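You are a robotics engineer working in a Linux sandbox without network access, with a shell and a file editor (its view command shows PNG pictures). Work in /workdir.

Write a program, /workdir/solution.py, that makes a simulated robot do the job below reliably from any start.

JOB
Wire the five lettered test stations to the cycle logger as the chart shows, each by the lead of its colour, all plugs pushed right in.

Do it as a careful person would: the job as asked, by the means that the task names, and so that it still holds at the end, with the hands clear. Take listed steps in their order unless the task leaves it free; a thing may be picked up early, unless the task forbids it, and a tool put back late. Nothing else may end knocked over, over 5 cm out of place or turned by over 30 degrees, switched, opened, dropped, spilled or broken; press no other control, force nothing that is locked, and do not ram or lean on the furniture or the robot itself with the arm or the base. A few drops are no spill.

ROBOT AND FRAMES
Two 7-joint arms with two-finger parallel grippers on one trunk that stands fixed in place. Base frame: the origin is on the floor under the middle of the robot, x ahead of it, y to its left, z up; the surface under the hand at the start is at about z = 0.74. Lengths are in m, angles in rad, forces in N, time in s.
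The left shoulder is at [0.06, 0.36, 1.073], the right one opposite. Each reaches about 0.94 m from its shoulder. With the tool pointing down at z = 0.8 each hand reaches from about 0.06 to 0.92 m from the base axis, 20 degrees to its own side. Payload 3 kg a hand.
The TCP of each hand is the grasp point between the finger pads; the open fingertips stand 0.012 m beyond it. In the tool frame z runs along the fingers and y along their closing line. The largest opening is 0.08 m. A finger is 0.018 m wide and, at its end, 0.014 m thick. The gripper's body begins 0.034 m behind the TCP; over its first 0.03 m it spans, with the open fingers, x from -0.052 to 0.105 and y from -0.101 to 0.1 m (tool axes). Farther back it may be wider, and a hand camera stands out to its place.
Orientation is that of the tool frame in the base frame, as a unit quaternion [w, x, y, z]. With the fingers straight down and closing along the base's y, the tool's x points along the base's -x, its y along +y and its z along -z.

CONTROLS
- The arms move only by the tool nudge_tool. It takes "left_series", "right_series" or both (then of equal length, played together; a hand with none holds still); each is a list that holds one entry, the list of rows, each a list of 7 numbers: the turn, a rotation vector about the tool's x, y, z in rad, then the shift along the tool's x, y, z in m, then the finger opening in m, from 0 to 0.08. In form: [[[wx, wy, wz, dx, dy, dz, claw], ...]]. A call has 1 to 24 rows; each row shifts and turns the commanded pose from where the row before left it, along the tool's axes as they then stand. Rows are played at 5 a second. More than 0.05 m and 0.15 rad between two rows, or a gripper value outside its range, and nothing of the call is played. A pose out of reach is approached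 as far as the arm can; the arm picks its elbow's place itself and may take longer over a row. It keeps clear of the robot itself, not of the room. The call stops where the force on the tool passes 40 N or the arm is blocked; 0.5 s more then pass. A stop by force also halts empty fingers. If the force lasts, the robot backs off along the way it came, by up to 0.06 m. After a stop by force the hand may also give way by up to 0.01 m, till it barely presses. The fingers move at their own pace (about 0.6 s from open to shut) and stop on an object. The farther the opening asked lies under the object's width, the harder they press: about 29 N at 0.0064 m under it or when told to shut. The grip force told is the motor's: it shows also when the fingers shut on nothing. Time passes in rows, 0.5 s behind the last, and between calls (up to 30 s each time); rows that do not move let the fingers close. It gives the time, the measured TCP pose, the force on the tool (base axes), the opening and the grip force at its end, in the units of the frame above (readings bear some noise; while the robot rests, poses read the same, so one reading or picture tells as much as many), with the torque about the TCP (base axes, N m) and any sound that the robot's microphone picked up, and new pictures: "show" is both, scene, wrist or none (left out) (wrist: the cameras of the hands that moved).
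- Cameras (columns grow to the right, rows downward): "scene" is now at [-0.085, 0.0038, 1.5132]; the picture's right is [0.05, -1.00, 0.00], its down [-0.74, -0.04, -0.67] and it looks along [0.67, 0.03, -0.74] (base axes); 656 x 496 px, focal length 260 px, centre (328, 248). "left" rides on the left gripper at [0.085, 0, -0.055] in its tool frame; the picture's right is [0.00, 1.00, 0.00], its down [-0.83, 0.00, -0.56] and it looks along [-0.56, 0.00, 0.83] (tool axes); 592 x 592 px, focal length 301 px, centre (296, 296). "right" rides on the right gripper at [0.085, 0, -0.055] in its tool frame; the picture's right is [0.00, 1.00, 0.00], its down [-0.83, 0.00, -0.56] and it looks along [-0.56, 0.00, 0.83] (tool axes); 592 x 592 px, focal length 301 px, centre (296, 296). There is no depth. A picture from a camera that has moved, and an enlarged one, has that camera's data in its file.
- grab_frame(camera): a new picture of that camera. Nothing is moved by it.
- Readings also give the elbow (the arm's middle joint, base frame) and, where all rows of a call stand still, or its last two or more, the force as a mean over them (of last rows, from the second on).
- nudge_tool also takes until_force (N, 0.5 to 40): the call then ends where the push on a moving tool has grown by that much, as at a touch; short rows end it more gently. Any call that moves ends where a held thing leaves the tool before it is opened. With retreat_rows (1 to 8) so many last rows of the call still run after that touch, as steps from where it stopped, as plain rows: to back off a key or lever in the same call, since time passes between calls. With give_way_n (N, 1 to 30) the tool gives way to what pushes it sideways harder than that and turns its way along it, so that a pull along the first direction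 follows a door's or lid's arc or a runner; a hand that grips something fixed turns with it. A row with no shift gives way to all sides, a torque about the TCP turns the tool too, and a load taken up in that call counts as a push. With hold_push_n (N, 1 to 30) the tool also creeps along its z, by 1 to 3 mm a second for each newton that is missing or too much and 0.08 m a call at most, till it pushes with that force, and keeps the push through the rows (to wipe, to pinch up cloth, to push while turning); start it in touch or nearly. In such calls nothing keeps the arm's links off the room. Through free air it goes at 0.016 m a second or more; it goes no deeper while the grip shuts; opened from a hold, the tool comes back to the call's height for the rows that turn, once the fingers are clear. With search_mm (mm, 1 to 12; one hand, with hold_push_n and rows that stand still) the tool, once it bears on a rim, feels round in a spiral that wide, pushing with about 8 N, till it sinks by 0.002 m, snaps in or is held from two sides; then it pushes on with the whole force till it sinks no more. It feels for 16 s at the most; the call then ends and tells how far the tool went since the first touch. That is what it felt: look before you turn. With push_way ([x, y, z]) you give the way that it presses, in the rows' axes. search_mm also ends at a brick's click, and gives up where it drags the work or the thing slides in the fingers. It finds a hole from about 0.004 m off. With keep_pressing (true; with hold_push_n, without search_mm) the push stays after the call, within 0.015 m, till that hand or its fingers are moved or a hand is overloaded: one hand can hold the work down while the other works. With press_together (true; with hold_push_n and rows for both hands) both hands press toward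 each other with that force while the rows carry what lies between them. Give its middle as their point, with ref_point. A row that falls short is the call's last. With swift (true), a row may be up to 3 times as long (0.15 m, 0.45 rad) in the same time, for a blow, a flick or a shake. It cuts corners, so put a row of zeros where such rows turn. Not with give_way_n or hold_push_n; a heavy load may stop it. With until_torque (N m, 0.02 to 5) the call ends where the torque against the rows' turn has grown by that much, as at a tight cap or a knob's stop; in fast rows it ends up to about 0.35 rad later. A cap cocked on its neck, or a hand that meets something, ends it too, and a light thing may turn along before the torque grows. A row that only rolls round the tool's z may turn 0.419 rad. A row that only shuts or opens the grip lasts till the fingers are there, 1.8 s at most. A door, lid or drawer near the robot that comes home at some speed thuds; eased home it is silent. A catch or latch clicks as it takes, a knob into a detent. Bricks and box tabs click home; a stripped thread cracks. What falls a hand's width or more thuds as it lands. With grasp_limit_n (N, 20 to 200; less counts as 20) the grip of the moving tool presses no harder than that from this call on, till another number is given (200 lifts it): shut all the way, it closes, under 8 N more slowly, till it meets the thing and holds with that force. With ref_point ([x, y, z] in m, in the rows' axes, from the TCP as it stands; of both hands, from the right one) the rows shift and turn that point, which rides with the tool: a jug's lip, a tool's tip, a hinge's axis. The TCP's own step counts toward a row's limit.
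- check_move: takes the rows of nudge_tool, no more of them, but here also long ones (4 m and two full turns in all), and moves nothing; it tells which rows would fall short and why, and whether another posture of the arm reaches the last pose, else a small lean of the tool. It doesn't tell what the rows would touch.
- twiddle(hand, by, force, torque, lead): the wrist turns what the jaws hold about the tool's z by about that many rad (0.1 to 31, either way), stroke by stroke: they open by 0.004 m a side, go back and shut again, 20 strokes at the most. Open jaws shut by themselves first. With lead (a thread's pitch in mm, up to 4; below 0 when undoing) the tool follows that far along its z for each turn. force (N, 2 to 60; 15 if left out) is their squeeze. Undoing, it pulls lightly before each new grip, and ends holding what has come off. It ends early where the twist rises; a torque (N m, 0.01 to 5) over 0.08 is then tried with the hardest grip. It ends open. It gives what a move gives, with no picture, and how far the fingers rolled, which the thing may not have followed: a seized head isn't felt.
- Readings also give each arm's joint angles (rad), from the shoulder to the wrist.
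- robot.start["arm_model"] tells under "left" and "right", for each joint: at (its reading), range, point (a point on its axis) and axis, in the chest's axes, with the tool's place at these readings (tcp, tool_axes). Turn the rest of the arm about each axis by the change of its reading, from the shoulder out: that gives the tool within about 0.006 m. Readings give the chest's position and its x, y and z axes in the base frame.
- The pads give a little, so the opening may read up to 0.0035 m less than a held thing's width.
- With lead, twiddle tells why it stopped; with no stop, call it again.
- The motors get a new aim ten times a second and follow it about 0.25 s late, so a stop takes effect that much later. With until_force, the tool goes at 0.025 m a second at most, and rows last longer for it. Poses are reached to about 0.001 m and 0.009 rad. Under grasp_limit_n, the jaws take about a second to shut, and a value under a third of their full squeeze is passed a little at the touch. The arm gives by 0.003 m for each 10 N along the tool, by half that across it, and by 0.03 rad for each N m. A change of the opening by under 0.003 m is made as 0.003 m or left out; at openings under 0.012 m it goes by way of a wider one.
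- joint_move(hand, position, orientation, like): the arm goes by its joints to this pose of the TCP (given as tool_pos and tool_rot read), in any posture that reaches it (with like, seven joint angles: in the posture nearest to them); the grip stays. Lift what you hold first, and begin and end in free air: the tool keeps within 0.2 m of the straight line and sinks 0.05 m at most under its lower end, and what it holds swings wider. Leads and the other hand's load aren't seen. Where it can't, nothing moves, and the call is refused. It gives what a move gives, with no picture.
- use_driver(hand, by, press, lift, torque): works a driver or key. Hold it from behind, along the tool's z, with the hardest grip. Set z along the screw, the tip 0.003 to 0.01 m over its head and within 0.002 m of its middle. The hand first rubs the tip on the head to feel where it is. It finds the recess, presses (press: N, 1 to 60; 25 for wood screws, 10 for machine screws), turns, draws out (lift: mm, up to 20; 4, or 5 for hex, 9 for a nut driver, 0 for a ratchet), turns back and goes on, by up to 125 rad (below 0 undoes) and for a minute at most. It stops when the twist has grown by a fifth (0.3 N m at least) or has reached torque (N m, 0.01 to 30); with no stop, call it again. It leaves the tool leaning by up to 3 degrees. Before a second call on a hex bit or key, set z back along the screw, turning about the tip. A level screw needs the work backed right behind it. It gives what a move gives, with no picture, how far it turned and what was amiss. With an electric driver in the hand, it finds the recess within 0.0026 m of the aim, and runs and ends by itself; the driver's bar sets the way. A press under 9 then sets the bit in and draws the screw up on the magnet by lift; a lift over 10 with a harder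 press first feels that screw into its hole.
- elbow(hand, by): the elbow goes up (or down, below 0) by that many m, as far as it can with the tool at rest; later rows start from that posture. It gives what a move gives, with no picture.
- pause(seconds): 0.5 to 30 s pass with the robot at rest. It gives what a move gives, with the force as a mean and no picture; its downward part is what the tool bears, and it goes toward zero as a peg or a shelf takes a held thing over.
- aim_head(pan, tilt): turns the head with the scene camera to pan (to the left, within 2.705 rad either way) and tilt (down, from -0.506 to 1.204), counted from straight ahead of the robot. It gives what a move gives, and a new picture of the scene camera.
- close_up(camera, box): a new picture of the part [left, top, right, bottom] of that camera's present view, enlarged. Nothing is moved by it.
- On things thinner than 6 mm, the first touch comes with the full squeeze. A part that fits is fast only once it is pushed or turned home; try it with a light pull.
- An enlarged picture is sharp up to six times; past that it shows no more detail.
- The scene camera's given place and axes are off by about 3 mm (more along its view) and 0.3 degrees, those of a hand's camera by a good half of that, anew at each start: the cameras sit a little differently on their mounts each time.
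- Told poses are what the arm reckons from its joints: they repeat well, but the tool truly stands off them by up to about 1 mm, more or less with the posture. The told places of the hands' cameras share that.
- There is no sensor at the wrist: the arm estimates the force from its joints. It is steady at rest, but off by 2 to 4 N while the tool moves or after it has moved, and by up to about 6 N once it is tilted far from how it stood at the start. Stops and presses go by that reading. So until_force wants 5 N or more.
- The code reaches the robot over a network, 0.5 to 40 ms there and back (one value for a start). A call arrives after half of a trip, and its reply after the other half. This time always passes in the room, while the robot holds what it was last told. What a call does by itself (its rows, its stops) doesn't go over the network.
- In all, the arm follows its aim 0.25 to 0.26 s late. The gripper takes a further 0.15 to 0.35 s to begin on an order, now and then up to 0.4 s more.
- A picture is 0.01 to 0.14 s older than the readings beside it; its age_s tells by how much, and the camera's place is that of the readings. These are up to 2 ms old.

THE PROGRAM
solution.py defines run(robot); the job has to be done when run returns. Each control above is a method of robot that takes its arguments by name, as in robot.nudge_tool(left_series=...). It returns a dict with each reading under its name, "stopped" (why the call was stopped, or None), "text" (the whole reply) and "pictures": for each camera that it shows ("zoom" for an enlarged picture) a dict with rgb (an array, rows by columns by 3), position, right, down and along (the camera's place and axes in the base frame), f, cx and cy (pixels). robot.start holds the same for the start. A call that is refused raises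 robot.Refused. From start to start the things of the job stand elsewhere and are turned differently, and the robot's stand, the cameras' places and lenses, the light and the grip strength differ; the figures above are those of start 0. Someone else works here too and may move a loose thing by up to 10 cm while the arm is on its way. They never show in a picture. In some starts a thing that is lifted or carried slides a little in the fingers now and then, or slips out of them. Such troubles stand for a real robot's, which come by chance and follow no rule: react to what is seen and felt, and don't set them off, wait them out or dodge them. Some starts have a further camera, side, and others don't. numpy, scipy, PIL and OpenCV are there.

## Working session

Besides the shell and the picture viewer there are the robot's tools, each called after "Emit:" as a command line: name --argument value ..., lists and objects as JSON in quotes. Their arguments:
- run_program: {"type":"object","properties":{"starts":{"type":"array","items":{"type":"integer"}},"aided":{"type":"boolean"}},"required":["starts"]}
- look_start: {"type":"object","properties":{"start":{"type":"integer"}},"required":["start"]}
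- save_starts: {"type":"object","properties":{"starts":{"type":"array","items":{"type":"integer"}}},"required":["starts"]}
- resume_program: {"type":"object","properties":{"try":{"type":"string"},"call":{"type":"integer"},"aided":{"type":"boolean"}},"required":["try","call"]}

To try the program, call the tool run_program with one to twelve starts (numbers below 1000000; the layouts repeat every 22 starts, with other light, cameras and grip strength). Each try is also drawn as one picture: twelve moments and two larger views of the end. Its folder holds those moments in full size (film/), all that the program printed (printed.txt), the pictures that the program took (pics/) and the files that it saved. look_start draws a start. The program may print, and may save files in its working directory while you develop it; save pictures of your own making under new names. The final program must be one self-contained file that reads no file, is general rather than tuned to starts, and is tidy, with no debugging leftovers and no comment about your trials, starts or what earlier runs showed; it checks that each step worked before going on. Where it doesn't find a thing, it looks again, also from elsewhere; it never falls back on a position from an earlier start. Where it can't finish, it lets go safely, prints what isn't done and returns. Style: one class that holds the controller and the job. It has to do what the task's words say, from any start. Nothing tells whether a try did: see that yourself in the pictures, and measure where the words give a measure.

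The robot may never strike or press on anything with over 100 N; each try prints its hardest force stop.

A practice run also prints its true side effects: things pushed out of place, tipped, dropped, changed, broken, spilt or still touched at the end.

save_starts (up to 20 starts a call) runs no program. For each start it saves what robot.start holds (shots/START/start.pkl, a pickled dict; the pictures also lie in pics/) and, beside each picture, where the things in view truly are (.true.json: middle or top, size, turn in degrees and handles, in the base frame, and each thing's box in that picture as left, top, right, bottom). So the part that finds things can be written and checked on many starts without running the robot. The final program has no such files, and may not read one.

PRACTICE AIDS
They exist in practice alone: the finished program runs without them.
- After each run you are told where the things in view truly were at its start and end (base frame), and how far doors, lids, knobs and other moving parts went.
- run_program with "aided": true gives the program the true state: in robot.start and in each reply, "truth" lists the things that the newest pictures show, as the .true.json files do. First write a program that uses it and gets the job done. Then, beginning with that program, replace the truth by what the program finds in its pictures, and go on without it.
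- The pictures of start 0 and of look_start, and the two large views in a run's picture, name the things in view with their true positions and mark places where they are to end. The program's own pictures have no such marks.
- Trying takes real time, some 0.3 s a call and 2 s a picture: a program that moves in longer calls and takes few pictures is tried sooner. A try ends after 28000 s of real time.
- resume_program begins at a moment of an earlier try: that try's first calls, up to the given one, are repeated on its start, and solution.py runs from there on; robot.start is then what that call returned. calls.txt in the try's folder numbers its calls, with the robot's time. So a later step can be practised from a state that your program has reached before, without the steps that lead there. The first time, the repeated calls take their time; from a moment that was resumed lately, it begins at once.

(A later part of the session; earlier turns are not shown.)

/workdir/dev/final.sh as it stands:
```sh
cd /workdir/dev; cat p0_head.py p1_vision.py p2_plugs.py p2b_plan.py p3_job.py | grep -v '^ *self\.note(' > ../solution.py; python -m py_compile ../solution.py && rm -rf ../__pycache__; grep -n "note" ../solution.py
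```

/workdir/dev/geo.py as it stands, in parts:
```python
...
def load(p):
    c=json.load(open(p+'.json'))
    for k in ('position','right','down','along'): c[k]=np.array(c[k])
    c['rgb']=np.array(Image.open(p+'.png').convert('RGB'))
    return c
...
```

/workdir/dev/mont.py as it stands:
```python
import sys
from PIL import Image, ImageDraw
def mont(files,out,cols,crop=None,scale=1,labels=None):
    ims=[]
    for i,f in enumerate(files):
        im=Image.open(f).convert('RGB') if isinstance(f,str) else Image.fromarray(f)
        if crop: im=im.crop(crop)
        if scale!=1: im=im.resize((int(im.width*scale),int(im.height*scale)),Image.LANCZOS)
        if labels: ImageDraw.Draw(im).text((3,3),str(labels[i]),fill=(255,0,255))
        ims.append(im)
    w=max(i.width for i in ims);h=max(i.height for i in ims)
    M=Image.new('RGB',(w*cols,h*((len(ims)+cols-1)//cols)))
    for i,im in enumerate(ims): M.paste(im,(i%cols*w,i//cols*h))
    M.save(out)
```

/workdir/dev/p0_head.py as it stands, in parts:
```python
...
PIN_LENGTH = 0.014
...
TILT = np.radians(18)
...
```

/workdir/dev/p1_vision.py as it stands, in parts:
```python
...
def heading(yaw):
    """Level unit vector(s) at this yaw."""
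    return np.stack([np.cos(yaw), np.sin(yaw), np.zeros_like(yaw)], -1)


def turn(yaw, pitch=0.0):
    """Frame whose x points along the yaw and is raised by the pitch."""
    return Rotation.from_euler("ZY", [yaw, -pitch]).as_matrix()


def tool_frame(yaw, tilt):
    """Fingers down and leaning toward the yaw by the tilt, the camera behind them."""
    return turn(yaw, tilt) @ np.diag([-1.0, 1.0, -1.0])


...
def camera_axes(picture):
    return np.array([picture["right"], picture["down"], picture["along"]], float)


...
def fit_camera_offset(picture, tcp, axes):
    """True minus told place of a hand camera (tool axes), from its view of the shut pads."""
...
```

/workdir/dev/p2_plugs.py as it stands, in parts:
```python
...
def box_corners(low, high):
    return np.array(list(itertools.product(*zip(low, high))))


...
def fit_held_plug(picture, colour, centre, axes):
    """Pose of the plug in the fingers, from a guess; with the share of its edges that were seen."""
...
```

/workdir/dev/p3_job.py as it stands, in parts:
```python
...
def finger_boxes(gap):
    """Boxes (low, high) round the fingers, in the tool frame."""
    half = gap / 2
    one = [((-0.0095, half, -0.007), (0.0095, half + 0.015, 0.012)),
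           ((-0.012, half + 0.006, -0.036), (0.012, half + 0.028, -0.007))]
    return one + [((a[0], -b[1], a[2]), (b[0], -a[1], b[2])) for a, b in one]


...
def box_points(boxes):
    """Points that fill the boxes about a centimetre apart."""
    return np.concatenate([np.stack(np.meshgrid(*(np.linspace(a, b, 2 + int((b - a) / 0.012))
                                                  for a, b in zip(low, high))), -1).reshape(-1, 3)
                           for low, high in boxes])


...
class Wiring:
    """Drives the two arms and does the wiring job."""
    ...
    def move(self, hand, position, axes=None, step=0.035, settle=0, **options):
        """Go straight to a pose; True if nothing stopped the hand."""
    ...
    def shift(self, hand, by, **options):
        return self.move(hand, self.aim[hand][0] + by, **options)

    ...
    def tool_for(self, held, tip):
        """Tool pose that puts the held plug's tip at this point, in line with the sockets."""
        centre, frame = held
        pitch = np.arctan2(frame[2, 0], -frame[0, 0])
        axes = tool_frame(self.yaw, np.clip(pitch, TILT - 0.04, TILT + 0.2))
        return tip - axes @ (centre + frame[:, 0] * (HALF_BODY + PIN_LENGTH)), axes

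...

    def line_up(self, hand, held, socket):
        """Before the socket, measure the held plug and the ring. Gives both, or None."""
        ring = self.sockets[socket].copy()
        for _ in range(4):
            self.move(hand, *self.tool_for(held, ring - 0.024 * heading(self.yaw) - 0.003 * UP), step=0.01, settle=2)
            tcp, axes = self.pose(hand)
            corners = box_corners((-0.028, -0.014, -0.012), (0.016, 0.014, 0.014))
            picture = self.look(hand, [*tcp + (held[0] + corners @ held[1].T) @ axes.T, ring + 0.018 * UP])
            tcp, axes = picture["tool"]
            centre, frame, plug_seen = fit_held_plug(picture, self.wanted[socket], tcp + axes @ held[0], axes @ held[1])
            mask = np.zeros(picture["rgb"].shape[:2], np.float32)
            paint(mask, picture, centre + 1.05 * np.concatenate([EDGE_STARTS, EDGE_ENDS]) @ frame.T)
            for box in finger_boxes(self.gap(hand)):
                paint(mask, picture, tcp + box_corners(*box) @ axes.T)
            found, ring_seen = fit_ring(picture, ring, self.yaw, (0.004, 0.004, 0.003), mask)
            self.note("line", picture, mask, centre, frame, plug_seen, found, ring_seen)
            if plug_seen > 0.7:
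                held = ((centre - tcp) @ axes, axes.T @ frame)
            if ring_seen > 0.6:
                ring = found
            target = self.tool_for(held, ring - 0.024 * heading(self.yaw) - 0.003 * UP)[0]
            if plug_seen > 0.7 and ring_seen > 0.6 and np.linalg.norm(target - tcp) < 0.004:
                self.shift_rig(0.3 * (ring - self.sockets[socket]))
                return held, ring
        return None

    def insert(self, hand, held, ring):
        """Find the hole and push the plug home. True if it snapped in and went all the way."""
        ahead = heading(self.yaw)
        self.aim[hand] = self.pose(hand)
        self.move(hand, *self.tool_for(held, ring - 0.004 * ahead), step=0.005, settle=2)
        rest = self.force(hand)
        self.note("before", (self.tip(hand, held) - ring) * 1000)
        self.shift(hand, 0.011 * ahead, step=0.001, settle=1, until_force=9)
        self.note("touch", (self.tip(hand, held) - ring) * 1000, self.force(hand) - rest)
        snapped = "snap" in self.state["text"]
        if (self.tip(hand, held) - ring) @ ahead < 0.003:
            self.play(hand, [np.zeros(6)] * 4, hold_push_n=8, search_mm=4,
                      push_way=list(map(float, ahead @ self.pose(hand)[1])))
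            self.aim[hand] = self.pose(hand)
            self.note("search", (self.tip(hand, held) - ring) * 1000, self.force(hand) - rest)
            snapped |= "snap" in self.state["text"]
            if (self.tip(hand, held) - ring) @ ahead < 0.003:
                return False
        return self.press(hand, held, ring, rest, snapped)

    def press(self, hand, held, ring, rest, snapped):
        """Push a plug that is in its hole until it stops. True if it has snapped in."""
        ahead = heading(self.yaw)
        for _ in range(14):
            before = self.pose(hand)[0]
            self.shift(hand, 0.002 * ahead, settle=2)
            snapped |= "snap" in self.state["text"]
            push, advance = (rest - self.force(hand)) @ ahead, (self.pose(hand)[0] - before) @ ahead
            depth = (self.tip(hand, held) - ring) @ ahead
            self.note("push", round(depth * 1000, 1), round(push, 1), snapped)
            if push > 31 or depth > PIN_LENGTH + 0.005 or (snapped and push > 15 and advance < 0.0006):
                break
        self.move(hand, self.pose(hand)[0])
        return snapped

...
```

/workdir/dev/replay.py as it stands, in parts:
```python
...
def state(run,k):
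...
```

View /workdir/dev/m1.png

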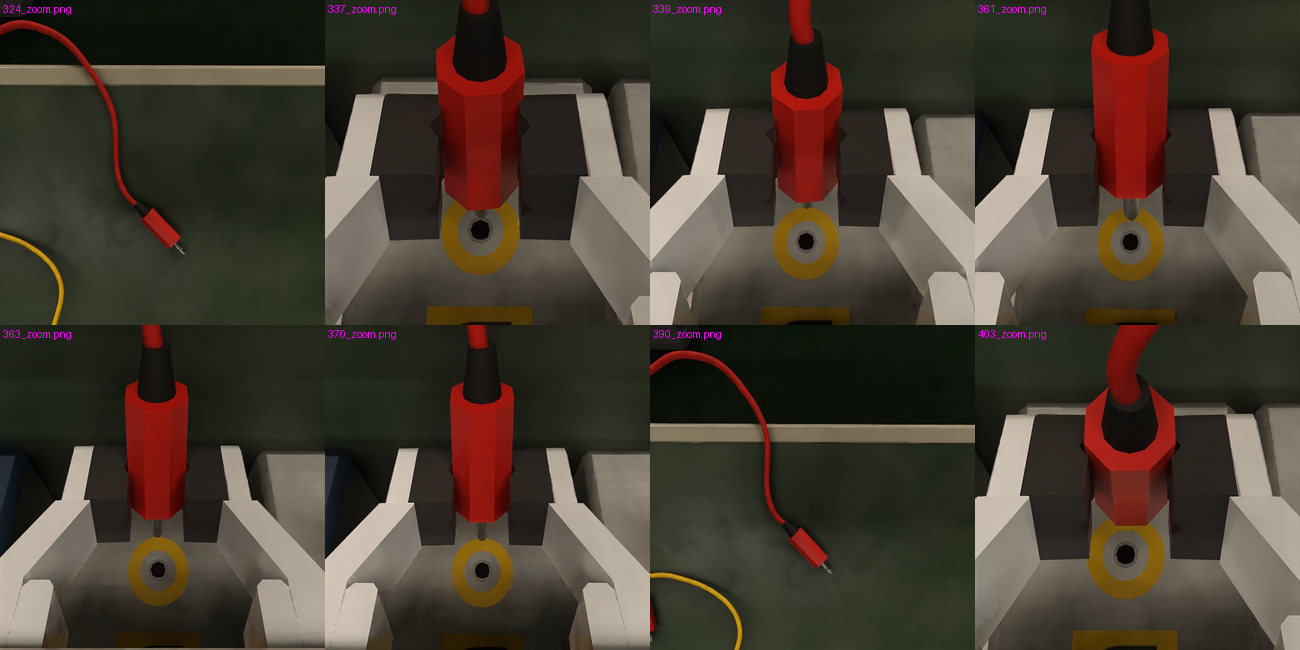

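```bash
cd /workdir/dev && cat p9_dev.py | head -90; grep -n "def fit_held_plug" -A42 p2_plugs.py; grep -h " line " ../runs/017_start30/log.txt | head -5
```

```text
# ---- development only
import time as _time
np.set_printoptions(precision=4, suppress=True, linewidth=220)
_log = open("log.txt", "w")
_calls = [0]
_truth = []
_last = ['']
_tow = ['']


def _w(*a):
    print(f"[{_calls[0]}]", *a, file=_log, flush=True)


class _Spy:
    def __init__(self, robot):
        self._r = robot
        self.start = robot.start
        self.Refused = robot.Refused

    def __getattr__(self, name):
        f = getattr(self._r, name)

        def g(**kw):
            _calls[0] += 1
            r = f(**kw)
            if r.get("truth"):
                _truth[:] = r["truth"]
            if name not in ("close_up", "grab_frame"):
                extra = [l for l in r["text"].split("\n") if l and not l.startswith(("left", "right", "chest", "head", "clock", "truth", "picture")) and "stops so far" not in l and l != "heard: snap"]
                if r.get("stopped") or extra:
                    _w("  ..", name, r.get("stopped"), str([e for e in extra if str(r.get("stopped")) not in e])[:200], [(h, r[h + "_tool_pos"], r[h + "_wrist_force"]) for h in HANDS if h + "_series" in kw])
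            return r
        return g


def _p(p):
    return f"{p['colour']}({p['centre'][0]:.3f},{p['centre'][1]:.3f},{np.degrees(p['yaw']):.0f}|{p['quality']:.2f},{p['boot']:.1f},{p['cord']:.1f})"


def _g(self, g):
    return "t" if g is None else {self.seat(k): "AB12345CDE"[k] for k in range(10)}.get(g) or "%s(%.2f,%.2f)" % ("T" * (g[0] == TOWED_X), -g[0], g[1] + .225)


def _note(self, tag, *a):
    if tag == "line":
        c, mask, ce, ax, ps, r, rs = a
        tcp, R = c["tool"]
        _w(tag, "rel", np.round((ce - tcp) * 1000, 1), "rot", np.round(np.degrees(Rotation.from_matrix(ax).as_rotvec()), 1), round(ps, 2), "ring", r, round(rs, 2))
        im = c["rgb"].copy()
        for s, e in zip(EDGE_STARTS, EDGE_ENDS):
            p = project(c, ce + np.array([s, e]) @ ax.T)
            cv2.line(im, tuple((p[0] * 16).astype(int)), tuple((p[1] * 16).astype(int)), (0, 255, 255), 1, cv2.LINE_AA, 4)
        an = np.linspace(0, 6.3, 40)
        for rad in RING_RADII:
            for p in project(c, r + rad * np.stack([0 * an, np.cos(an), np.sin(an)], -1)):
                cv2.circle(im, tuple(np.round(p).astype(int)), 1, (255, 0, 255), -1)
        cv2.imwrite(f"line_{_calls[0]:03d}.jpg", im[..., ::-1])
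    elif tag == "survey":
        _w(tag, " ".join(_p(p) for p in a[0]))
        pts = grid(np.array([self.sockets[0][0] + .08, .58, 0.745]), np.array([-.0016, 0, 0]), np.array([0, -.0016, 0]), np.arange(236), np.arange(670))
        u, v = [sample(c["rgb"], project(c, pts)) for c, _ in self.sights]
        im = np.where((u.sum(-1) > 0)[..., None] & ((pts[..., 1:2] > self.sockets[4][1]) | (v.sum(-1) == 0)[..., None]), u, v).copy()
        for p in a[0]:
            q = [((pts[0, 0] - x)[1::-1] / .0016).astype(int) for x in (p["centre"], p["centre"] + .03 * heading(p["yaw"]))]
            cv2.line(im, tuple(q[0]), tuple(q[1]), (255, 0, 255), 1)
        for l in self.leads.values():
            for z in self.on_bench(lead_line(l)[6:-6:2]):
                cv2.circle(im, tuple(((pts[0, 0] - z)[1::-1] / .0016).astype(int)), 0, (255, 0, 255), -1)
        T = " ".join(f"{COLOURS[a][0]}<{COLOURS[b][0]}{o[0]}{o[1]}" for a, b, o in sorted(self.ties))
        _w("ties", T)
        cv2.putText(im, _last[0] + " | " + T, (4, 228), 0, 0.45, (0, 255, 255), 1, cv2.LINE_AA)
        cv2.imwrite(f"top_{_calls[0]:03d}.jpg", im[..., ::-1])
    elif tag == "plan":
        _w(tag, round(a[0], 2), " ".join(f"{COLOURS[c][0]}{'LR'[e]}>{_g(self, g)}" for c, e, g in a[1]))
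    elif tag == "seat":
        (c, maps), k, tr, q = a
        ce = self.rings[k] - (HALF_BODY + tr) * heading(self.yaw)
        _w(tag, "AB12345CDE"[k], np.round(tr * 1000, 1), round(q, 2))
        im = c.setdefault("im", c["rgb"].copy())
        for s, e in zip(EDGE_STARTS, EDGE_ENDS):
            p = project(c, ce + np.array([s, e]) @ turn(self.yaw).T)
            cv2.line(im, tuple((p[0] * 16).astype(int)), tuple((p[1] * 16).astype(int)), (255, 0, 255), 1, cv2.LINE_AA, 4)
        cv2.imwrite(f"seat_{_calls[0]:03d}.jpg", im[..., ::-1])
    elif tag == "trace":
        a[0][0]["trace"] = a[1]
    elif tag == "grasp":
        (c, maps), plug, g = a
187:def fit_held_plug(picture, colour, centre, axes):
188-    """Pose of the plug in the fingers, from a guess; with the share of its edges that were seen."""
189-    rgb = smooth(picture, 0.9)
190-    shade = np.log(rgb + 0.06)
191-    light, match = shade.max(-1), colour_map(without_glare(*tones(rgb)), colour, 0.12)
192-    arc = np.linspace(-1.9, 1.9, 9)
193-    collar = np.stack([np.full(9, -HALF_BODY), BOOT_RADIUS * np.sin(arc), BOOT_RADIUS * np.cos(arc)], -1)
194-    spread = np.array([0.003, 0.0004, 0.0015, 0.2, 0.06, 0.015])
195-
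196-    def poses(trials):
197-        """Shift, then roll, pitch and yaw; also the frames without their roll."""
198-        upright = axes @ Rotation.from_euler("YZ", trials[:, 4:]).as_matrix()
199-        return centre + trials[:, :3] @ axes.T, upright @ Rotation.from_euler("X", trials[:, 3]).as_matrix(), upright
200-
201-    def cues(trials, reach):
202-        centres, frames, upright = poses(trials)
203-        pixels, normal, length, faces = plug_edges(picture, centres, frames, 5)
204-        weight = np.sqrt(length) * (faces > 0)
205-        weight[:, :8] *= 0.4
206-        edges = np.tanh(np.abs(step_across(shade, pixels, normal, reach).mean(2)).max(-1) / 0.25)
207-        rim = centres[:, None] + collar @ upright.transpose(0, 2, 1)
208-        pixels, normal, _ = edge_samples(picture, rim[:, 1:], rim[:, :-1], 2)
209-        boot = np.tanh(np.abs(step_across(light, pixels, normal, reach + 2).mean((1, 2))))
210-        return edges, weight / weight.sum(1, keepdims=True), boot
211-
212-    def score(trials, reach):
213-        edges, weight, boot = cues(trials, reach)
214-        outline = outline_match(picture, match, *poses(trials)[:2], reach)
215-        return (edges * weight).sum(1) + 0.5 * boot + 0.4 * outline - 0.001 * ((trials / spread) ** 2).sum(1)
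216-
217-    scale = pixels_per_metre(picture, centre)
218-    rough, _ = maximise(score, np.zeros(6), spread * [1.5, 1, 1.5, 1, 1.5, 1], (0.003 * scale, 0.0007 * scale), 8, 900)
219-    fits = [maximise(score, np.array([*rough[:3], roll, *rough[4:]]), spread * [0.6, 0.5, 0.4, 0.4, 0.6, 1],
220-                     (0.0007 * scale, 2.0), 16, 300) for roll in (0.0, 0.26, -0.26)]
221-    best = max(fits, key=lambda fit: fit[1])[0][None]
222-    edges, weight, boot = cues(best, 2.0)
223-    centres, frames, upright = poses(best)
224-    return centres[0], upright[0], float(((edges > 0.15) * weight).sum() * ramp(boot[0], 0.1, 0.3))
[59] line rel [ 0.3 -0.1 -7.6] rot [-0.3 -0.1 -0. ] 1.0 ring [0.7202 0.1695 0.7819] 1.0
[149] line rel [ 4.2 -0.  -8. ] rot [ 0.2  0.4 -0.3] 0.92 ring [0.7184 0.0144 0.7825] 1.0
[200] line rel [ 3.7 -0.  -7.8] rot [-0.3  0.2  0.1] 1.0 ring [ 0.7206 -0.1404  0.7826] 1.0
[202] line rel [ 3.6 -0.  -7.8] rot [-0.3  0.2  0. ] 1.0 ring [ 0.7207 -0.1404  0.7826] 1.0
[246] line rel [ 3.5  0.  -7.2] rot [ 0.1 -3.4  0.7] 1.0 ring [ 0.7207 -0.2806  0.7823] 1.0
```

```bash
cd /workdir/dev && cat > t_pitch.py <<'E'
from replay import *
run='018_start15'
st=load(f'../runs/{run}/pics/000_left')
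# tool pose from the known mount
place=np.array([.085,0,-.055])
turned=np.array([[0,1,0],[-.83,0,-.56],[-.56,0,.83]]);u,_,v=np.linalg.svd(turned);turned=u@v
def tool(p):
    axes=Rotation.from_matrix(camera_axes(p).T@turned).as_matrix();return p['position']-axes@place,axes
p=load(f'../runs/{run}/pics/004_zoom');off,q=fit_camera_offset(p,*tool(p));print(off,q)
held=None
for n in (337,339,361,363,370,403):
    p=load(f'../runs/{run}/pics/{n}_zoom');tcp,ax=tool(p);p['position']=p['position']+ax@off
    if held is None or n==403: held=(ax.T@np.array([.004,0,-.0075]),ax.T@turn(0.))
    c,f,s=fit_held_plug(p,'red',tcp+ax@held[0],ax@held[1]);held=((c-tcp)@ax,ax.T@f)
    tip=c+f[:,0]*.03
    pts=tcp+np.concatenate([box_corners(*b) for b in finger_boxes(.013)])@ax.T
    print(n,'tcp',tcp.round(4),'tilt',np.degrees(np.arctan2(ax[0,2],-ax[2,2])).round(1),'rel',((c-tcp)*1000).round(1),'plug pitch',np.degrees(np.arcsin(f[2,0])).round(1),'in-hand',np.degrees(np.arctan2(held[1][2,0],-held[1][0,0])).round(1),round(s,2),'tip beyond fingers',round((tip[0]-pts[:,0].max())*1000,1))
E
python t_pitch.py
cat > t_pitch2.py <<'E'
import re,glob,numpy as np
rows=[]
for f in sorted(glob.glob('../runs/01[4-7]*/log.txt')):
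    last=None;first=None
    for l in open(f):
        m=re.search(r'line rel \[(.*?)\] rot \[(.*?)\] (\S+)',l)
        if m:
            last=(np.fromstring(m[1],sep=' '),np.fromstring(m[2],sep=' '));first=first or last
        if ' before ' in l and last: rows.append([f[8:19],first[1][1],last[1][1],*last[0],False,False,0]);first=None
        if ' search ' in l: rows[-1][-3]=True
        if ' push ' in l and rows and 'True' in l: rows[-1][-2]=True
        if ' result ' in l: first=None
print(len(rows),sum(r[-2] for r in rows))
for r in sorted(rows,key=lambda r:r[1]):
    if abs(r[1])>5 or r[-3] or not r[-2]: print(*r[:-1])
print(np.percentile([r[3] for r in rows],[0,1,10,50,90,100]))
E
python t_pitch2.py
```

```text
[ 0.0003  0.0012 -0.002 ] 0.6833804
337 tcp [0.6616 0.2705 0.7871] tilt 17.8 rel [  3.9  -0.2 -10.5] plug pitch 16.6 in-hand 1.3 0.93 tip beyond fingers 19.8
339 tcp [0.663  0.2707 0.7827] tilt 15.8 rel [  3.1  -0.1 -10.5] plug pitch 14.4 in-hand 1.4 0.93 tip beyond fingers 19.6
361 tcp [0.6656 0.2707 0.7819] tilt 15.9 rel [-9.2 -0.  -9.5] plug pitch 25.5 in-hand -9.7 0.93 tip beyond fingers 5.3
363 tcp [0.6785 0.2701 0.7752] tilt 15.8 rel [-9.8  0.  -9.3] plug pitch 25.1 in-hand -9.3 0.93 tip beyond fingers 4.9
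370 tcp [0.6788 0.2706 0.7757] tilt 15.9 rel [-9.5  0.1 -9.4] plug pitch 25.9 in-hand -10.0 0.93 tip beyond fingers 5.0
403 tcp [0.6602 0.2713 0.7862] tilt 17.8 rel [ 3.9  0.  -7.6] plug pitch -0.3 in-hand 18.2 0.92 tip beyond fingers 21.0
256 252
014_start9/ -21.5 -21.5 3.3 -0.0 -7.2 False False
014_start9/ -17.0 -17.0 3.8 0.0 -7.6 False False
014_start9/ -16.7 -14.2 3.8 0.1 -7.6 False False
017_start46 -6.2 -3.8 3.2 -0.1 -8.7 False True
016_start29 -6.1 -6.1 4.1 0.0 -7.7 False False
016_start24 -5.8 -5.8 3.5 0.2 -7.8 False True
015_start22 -0.7 -0.7 5.1 -0.1 -7.3 True True
017_start44 -0.5 -0.5 5.8 0.0 -8.7 True True
014_start4/ -0.4 -0.4 3.4 -0.0 -7.0 True True
014_start6/ -0.3 0.3 12.3 0.0 -8.2 True True
017_start46 -0.2 -0.2 3.3 -0.0 -7.6 True True
014_start3/ 0.0 0.0 5.7 -0.0 -7.3 True True
015_start26 0.0 0.0 3.0 0.0 -7.3 True True
[-2.3    0.575  2.65   4.     6.2   13.6  ]
```

```bash
cd /workdir && cp solution.py dev/old/v5_final.py && cat > solution.py <<'E'
import numpy as np
from scipy.spatial.transform import Rotation
def run(robot):
    s=robot.start
    print(s.get('text','')[:900])
    w,x,y,z=s['left_tool_rot'];R=Rotation.from_quat([x,y,z,w]).as_matrix()
    d=np.array([.002,0,0])@R
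    for k in range(14):
        r=robot.nudge_tool(left_series=[[[0,0,0,*map(float,d),0.0],[0]*7,[0]*7]])
        print(k,r['left_tool_pos'],r['left_wrist_force'],r['left_finger_gap'],r['stopped'],[l for l in r['text'].split('\n') if 'stop' in l or 'heard' in l])
E
```

```text
(no output)
```

Emit:
resume_program --try "018_start15" --call 300

```text
start 15: the program ran to its end; ended at 678 s after 14 calls; force stops 1, the hardest at 55 N; side effects: lt red lead a is still touched; picture: runs/019_start15/film.png
truly, at the start (base frame, m): yellow test lead middle [0.485, 0.208, 0.744]; yellow plug middle [0.58, 0.258, 0.747], turned -78.0 degrees; yellow plug middle [0.592, 0.203, 0.747], turned -77.0 degrees; red test lead middle [0.478, 0.385, 0.742]; red plug middle [0.569, 0.442, 0.747], turned -73.0 degrees; red plug middle [0.585, 0.388, 0.747], turned -73.0 degrees; white test lead middle [0.516, -0.065, 0.743]; white plug middle [0.609, -0.012, 0.747], turned -76.0 degrees; white plug middle [0.623, -0.066, 0.747], turned -76.0 degrees; blue test lead middle [0.51, 0.104, 0.743]; blue plug middle [0.603, 0.157, 0.747], turned -72.0 degrees; blue plug middle [0.616, 0.106, 0.747], turned -74.0 degrees; orange test lead middle [0.533, -0.262, 0.743]; orange plug middle [0.631, -0.22, 0.747], turned -82.0 degrees; orange plug middle [0.639, -0.275, 0.747], turned -82.0 degrees
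truly, at the end (base frame, m): yellow test lead middle [0.609, 0.251, 0.756]; yellow plug middle [0.707, 0.34, 0.782], turned -90.0 degrees; yellow plug middle [0.707, 0.155, 0.782], turned -90.0 degrees; red test lead middle [0.558, 0.268, 0.745]; red plug middle [0.698, 0.27, 0.771], turned -90.0 degrees; red plug middle [0.61, 0.257, 0.747], turned -76.0 degrees; white test lead middle [0.569, -0.109, 0.752]; white plug middle [0.533, -0.021, 0.747], turned -12.0 degrees; white plug middle [0.707, -0.04, 0.782], turned -90.0 degrees; blue test lead middle [0.613, 0.005, 0.756]; blue plug middle [0.707, 0.115, 0.782], turned -90.0 degrees; blue plug middle [0.707, -0.11, 0.782], turned -90.0 degrees; orange test lead middle [0.572, -0.204, 0.752]; orange plug middle [0.707, -0.18, 0.782], turned -90.0 degrees; orange plug middle [0.64, -0.273, 0.747], turned -104.0 degrees; wiring chart middle [1.036, 0.196, 0.873], turned -82.0 degrees
clock: 662.8
left_tool_pos: [0.6935, 0.2713, 0.7836]
left_tool_rot: [0.131, 0.004, 0.991, 0.005]
left_wrist_force: [-9.2, 2.2, -0.3]
left_mean force: [-7.38, 0.09, 0.49]
left_wrist_torque: [-0.16, 0.14, -0.2]
left_finger_gap: 0.013
left_finger_force: 23.1
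left_joint angles: [0.023, 0.672, 0.086, 2.009, -0.398, 0.22, 0.452]
left_elbow: [0.321, 0.347, 1.2691]
right_tool_pos: [0.4998, -0.4598, 1.0502]
right_tool_rot: [0.0, 0.001, 1.0, 0.0]
right_wrist_force: [1.1, -0.8, 0.4]
right_mean force: [1.48, -1.66, 0.46]
right_wrist_torque: [0.2, 0.01, -0.17]
right_finger_gap: 0.0241
right_finger_force: 0.0
right_joint angles: [-0.009, -0.271, -0.206, 2.419, -0.066, 0.988, -0.171]
right_elbow: [0.0532, -0.3769, 1.3989]
left joints allow a turn about the tool's z of: [4.538, -2.618]
the left tool went since the first touch: [0.0025, 0.0003, -0.0024]
chest position: [-0.0002, 0.0002, 1.073]
chest axes
0 [0.6935, 0.2712, 0.7837] [-15.6, 2.6, 1.6] 0.013 None []
1 [0.6937, 0.271, 0.7835] [-21.1, 2.7, 2.6] 0.013 None []
2 [0.694, 0.2709, 0.7832] [-23.7, 2.9, 2.9] 0.013 None []
3 [0.6949, 0.2709, 0.7822] [-26.0, 3.2, 3.7] 0.0131 None []
4 [0.6951, 0.2708, 0.7822] [-31.2, 3.6, 4.5] 0.0131 None []
5 [0.6988, 0.2709, 0.7819] [-25.4, 3.3, 3.3] 0.0131 None []
6 [0.6988, 0.2709, 0.7819] [-29.8, 3.5, 3.5] 0.0131 None []
7 [0.7016, 0.2709, 0.7816] [-27.3, 2.1, 0.4] 0.0133 None []
8 [0.7032, 0.2709, 0.7813] [-30.9, 1.9, 2.4] 0.0133 None []
9 [0.7054, 0.271, 0.7811] [0.2, -1.5, -1.5] 0.0133 stopped in row 3 (left hand): the force on the tool passed its limit at 55 N (the readings are from after the stop); the commanded pose is now the measured one ['stops so far: 1, the hardest at 55 N', 'stopped in row 3 (left hand): the force on the tool passed its limit at 55 N (the readings are from after the stop); the commanded pose is now the measured one']
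10 [0.7053, 0.271, 0.7811] [-6.9, -0.9, 1.1] 0.0133 None ['stops so far: 1, the hardest at 55 N']
11 [0.7053, 0.2709, 0.7811] [-13.6, 0.7, 1.0] 0.0133 None ['stops so far: 1, the hardest at 55 N']
12 [0.7054, 0.2709, 0.7809] [-24.4, -0.1, 3.8] 0.0133 None ['stops so far: 1, the hardest at 55 N']
13 [0.7056, 0.2709, 0.7806] [-26.5, 0.6, 4.7] 0.0133 None ['stops so far: 1, the hardest at 55 N']
```

```bash
cd /workdir/dev && python - <<'E'
s=open('p3_job.py').read()
old='''    def line_up(self, hand, held, socket):
        """Before the socket, measure the held plug and the ring. Gives both, or None."""
'''
new='''    def sits_well(self, held):
        """Whether the hand can hold the plug level, with the whole pin standing out beyond the fingers."""
        tcp, axes = self.tool_for(held, np.zeros(3))
        fingers = (tcp + box_points(finger_boxes(0)) @ axes.T) @ heading(self.yaw)
        return abs((axes @ held[1])[2, 0]) < 0.14 and fingers.max() < 0.001 - PIN_LENGTH

    def line_up(self, hand, held, socket):
        """Before the socket, measure the held plug and the ring. Gives both, or None."""
'''
assert old in s; s=s.replace(old,new)
old='''                held = ((centre - tcp) @ axes, axes.T @ frame)
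            if ring_seen > 0.6:
'''
new='''                held = ((centre - tcp) @ axes, axes.T @ frame)
                if not self.sits_well(held):
                    break
            if ring_seen > 0.6:
'''
assert old in s; s=s.replace(old,new)
old='''            self.shift(hand, 0.002 * ahead, settle=2)
            snapped |= "snap" in self.state["text"]
'''
new='''            stopped = not self.shift(hand, 0.002 * ahead, settle=2)
            snapped |= "snap" in self.state["text"]
'''
assert old in s; s=s.replace(old,new)
old='''            if push > 31 or depth > PIN_LENGTH + 0.005 or (snapped and push > 15 and advance < 0.0006):
'''
new='''            if stopped or push > 31 or depth > PIN_LENGTH + 0.005 or (snapped and push > 15 and advance < 0.0006):
'''
assert old in s; s=s.replace(old,new)
old='''        self.move(hand, *self.tool_for(held, ring - 0.004 * ahead), step=0.005, settle=2)
'''
new='''        self.move(hand, *self.tool_for(held, ring - 0.004 * ahead), step=0.005, settle=2, until_force=15)
'''
assert old in s
open('p3_job.py','w').write(s)
E
bash final.sh; md5sum ../solution.py; cat > t_well.py <<'E'
# sits_well on all logged line-ups
from replay import *
w=Wiring.__new__(Wiring);w.yaw=0.;n=0
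for f in sorted(glob.glob('../runs/01[4-7]*/log.txt')):
    for l in open(f):
        m=re.search(r'line rel \[(.*?)\] rot \[(.*?)\] (\S+)',l)
        if m and float(m[3])>.7:
            rel,rot=np.fromstring(m[1],sep=' ')/1000,np.fromstring(m[2],sep=' ');ax=tool_frame(0.,TILT);n+=1
            held=(ax.T@rel,ax.T@Rotation.from_rotvec(np.radians(rot)).as_matrix())
            if not w.sits_well(held): print(f[8:19],l.strip()[:70])
print(n)
E
python t_well.py
```

```text
ba46dfccff8bd0b2dbdec606a6b538f0  ../solution.py
014_start9/ [364] line rel [ 3.8  0.1 -7.4] rot [  0.  -16.7   0.2] 0.93 ring [0.7
014_start9/ [366] line rel [ 3.8  0.1 -7.6] rot [  0.1 -14.2   0.1] 0.93 ring [0.7
014_start9/ [379] line rel [ 3.8  0.  -7.6] rot [  0.1 -17.    0.1] 0.93 ring [0.7
014_start9/ [392] line rel [ 3.3 -0.  -7.2] rot [  0.2 -21.5  -0. ] 0.93 ring [0.7
315
```

```bash
cd /workdir/dev && python - <<'E'
import glob
from mont import mont
fs=[]
for s in (12,13,14):
    fs+=sorted(glob.glob(f'../runs/018_start{s}/pics/*_zoom.png'))[-4:]
mont(fs,'m1.png',4,scale=.55,labels=[f.split('/')[2]+' '+f[-12:-9] for f in fs])
E
```

```text
(no output)
```

View /workdir/dev/m1.png

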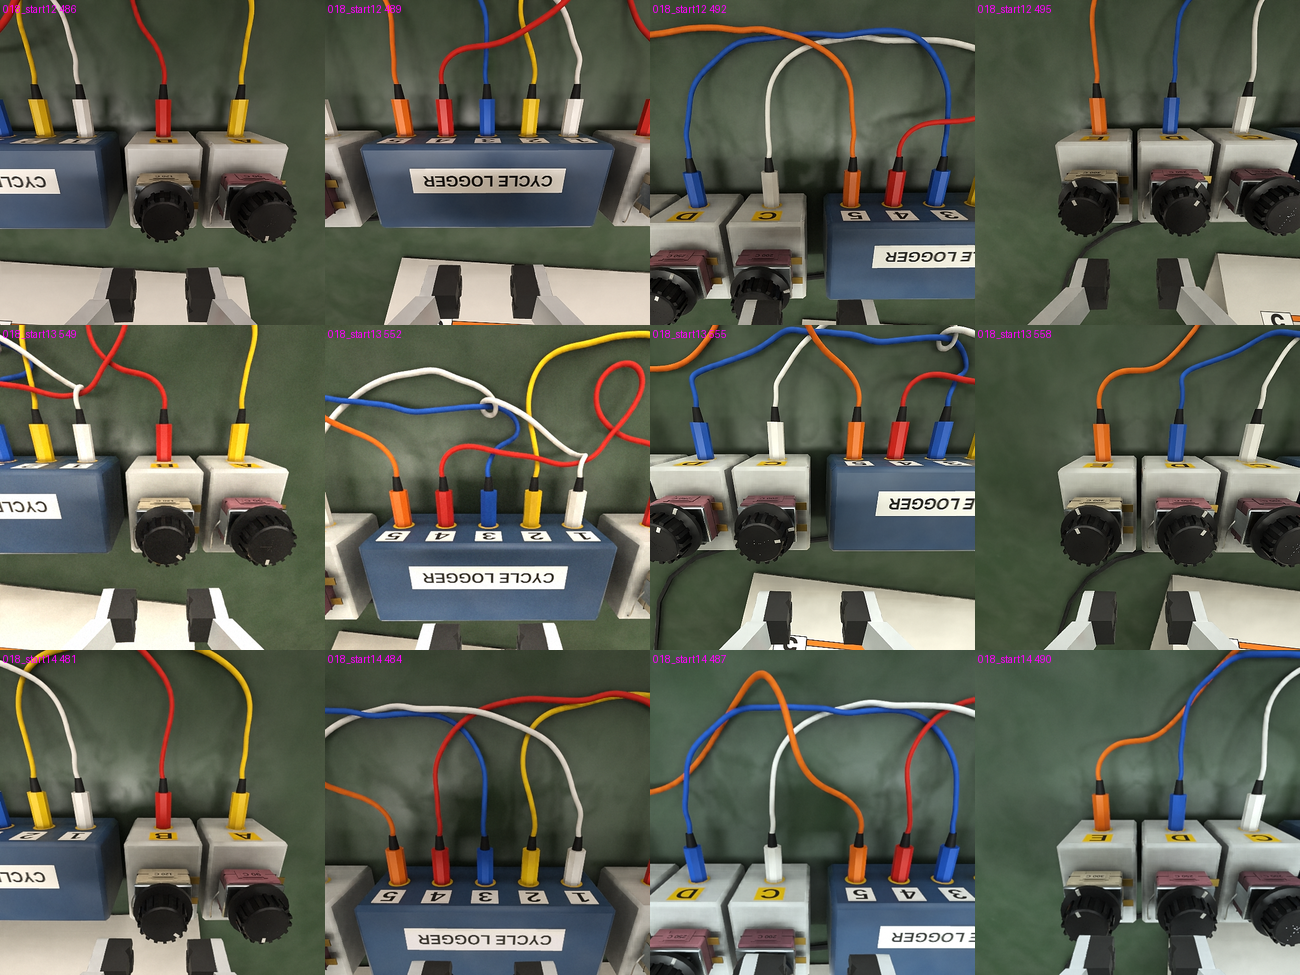

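```bash
cd /workdir && cp solution.py dev/old/v6_final.py
```

```text
(no output)
```

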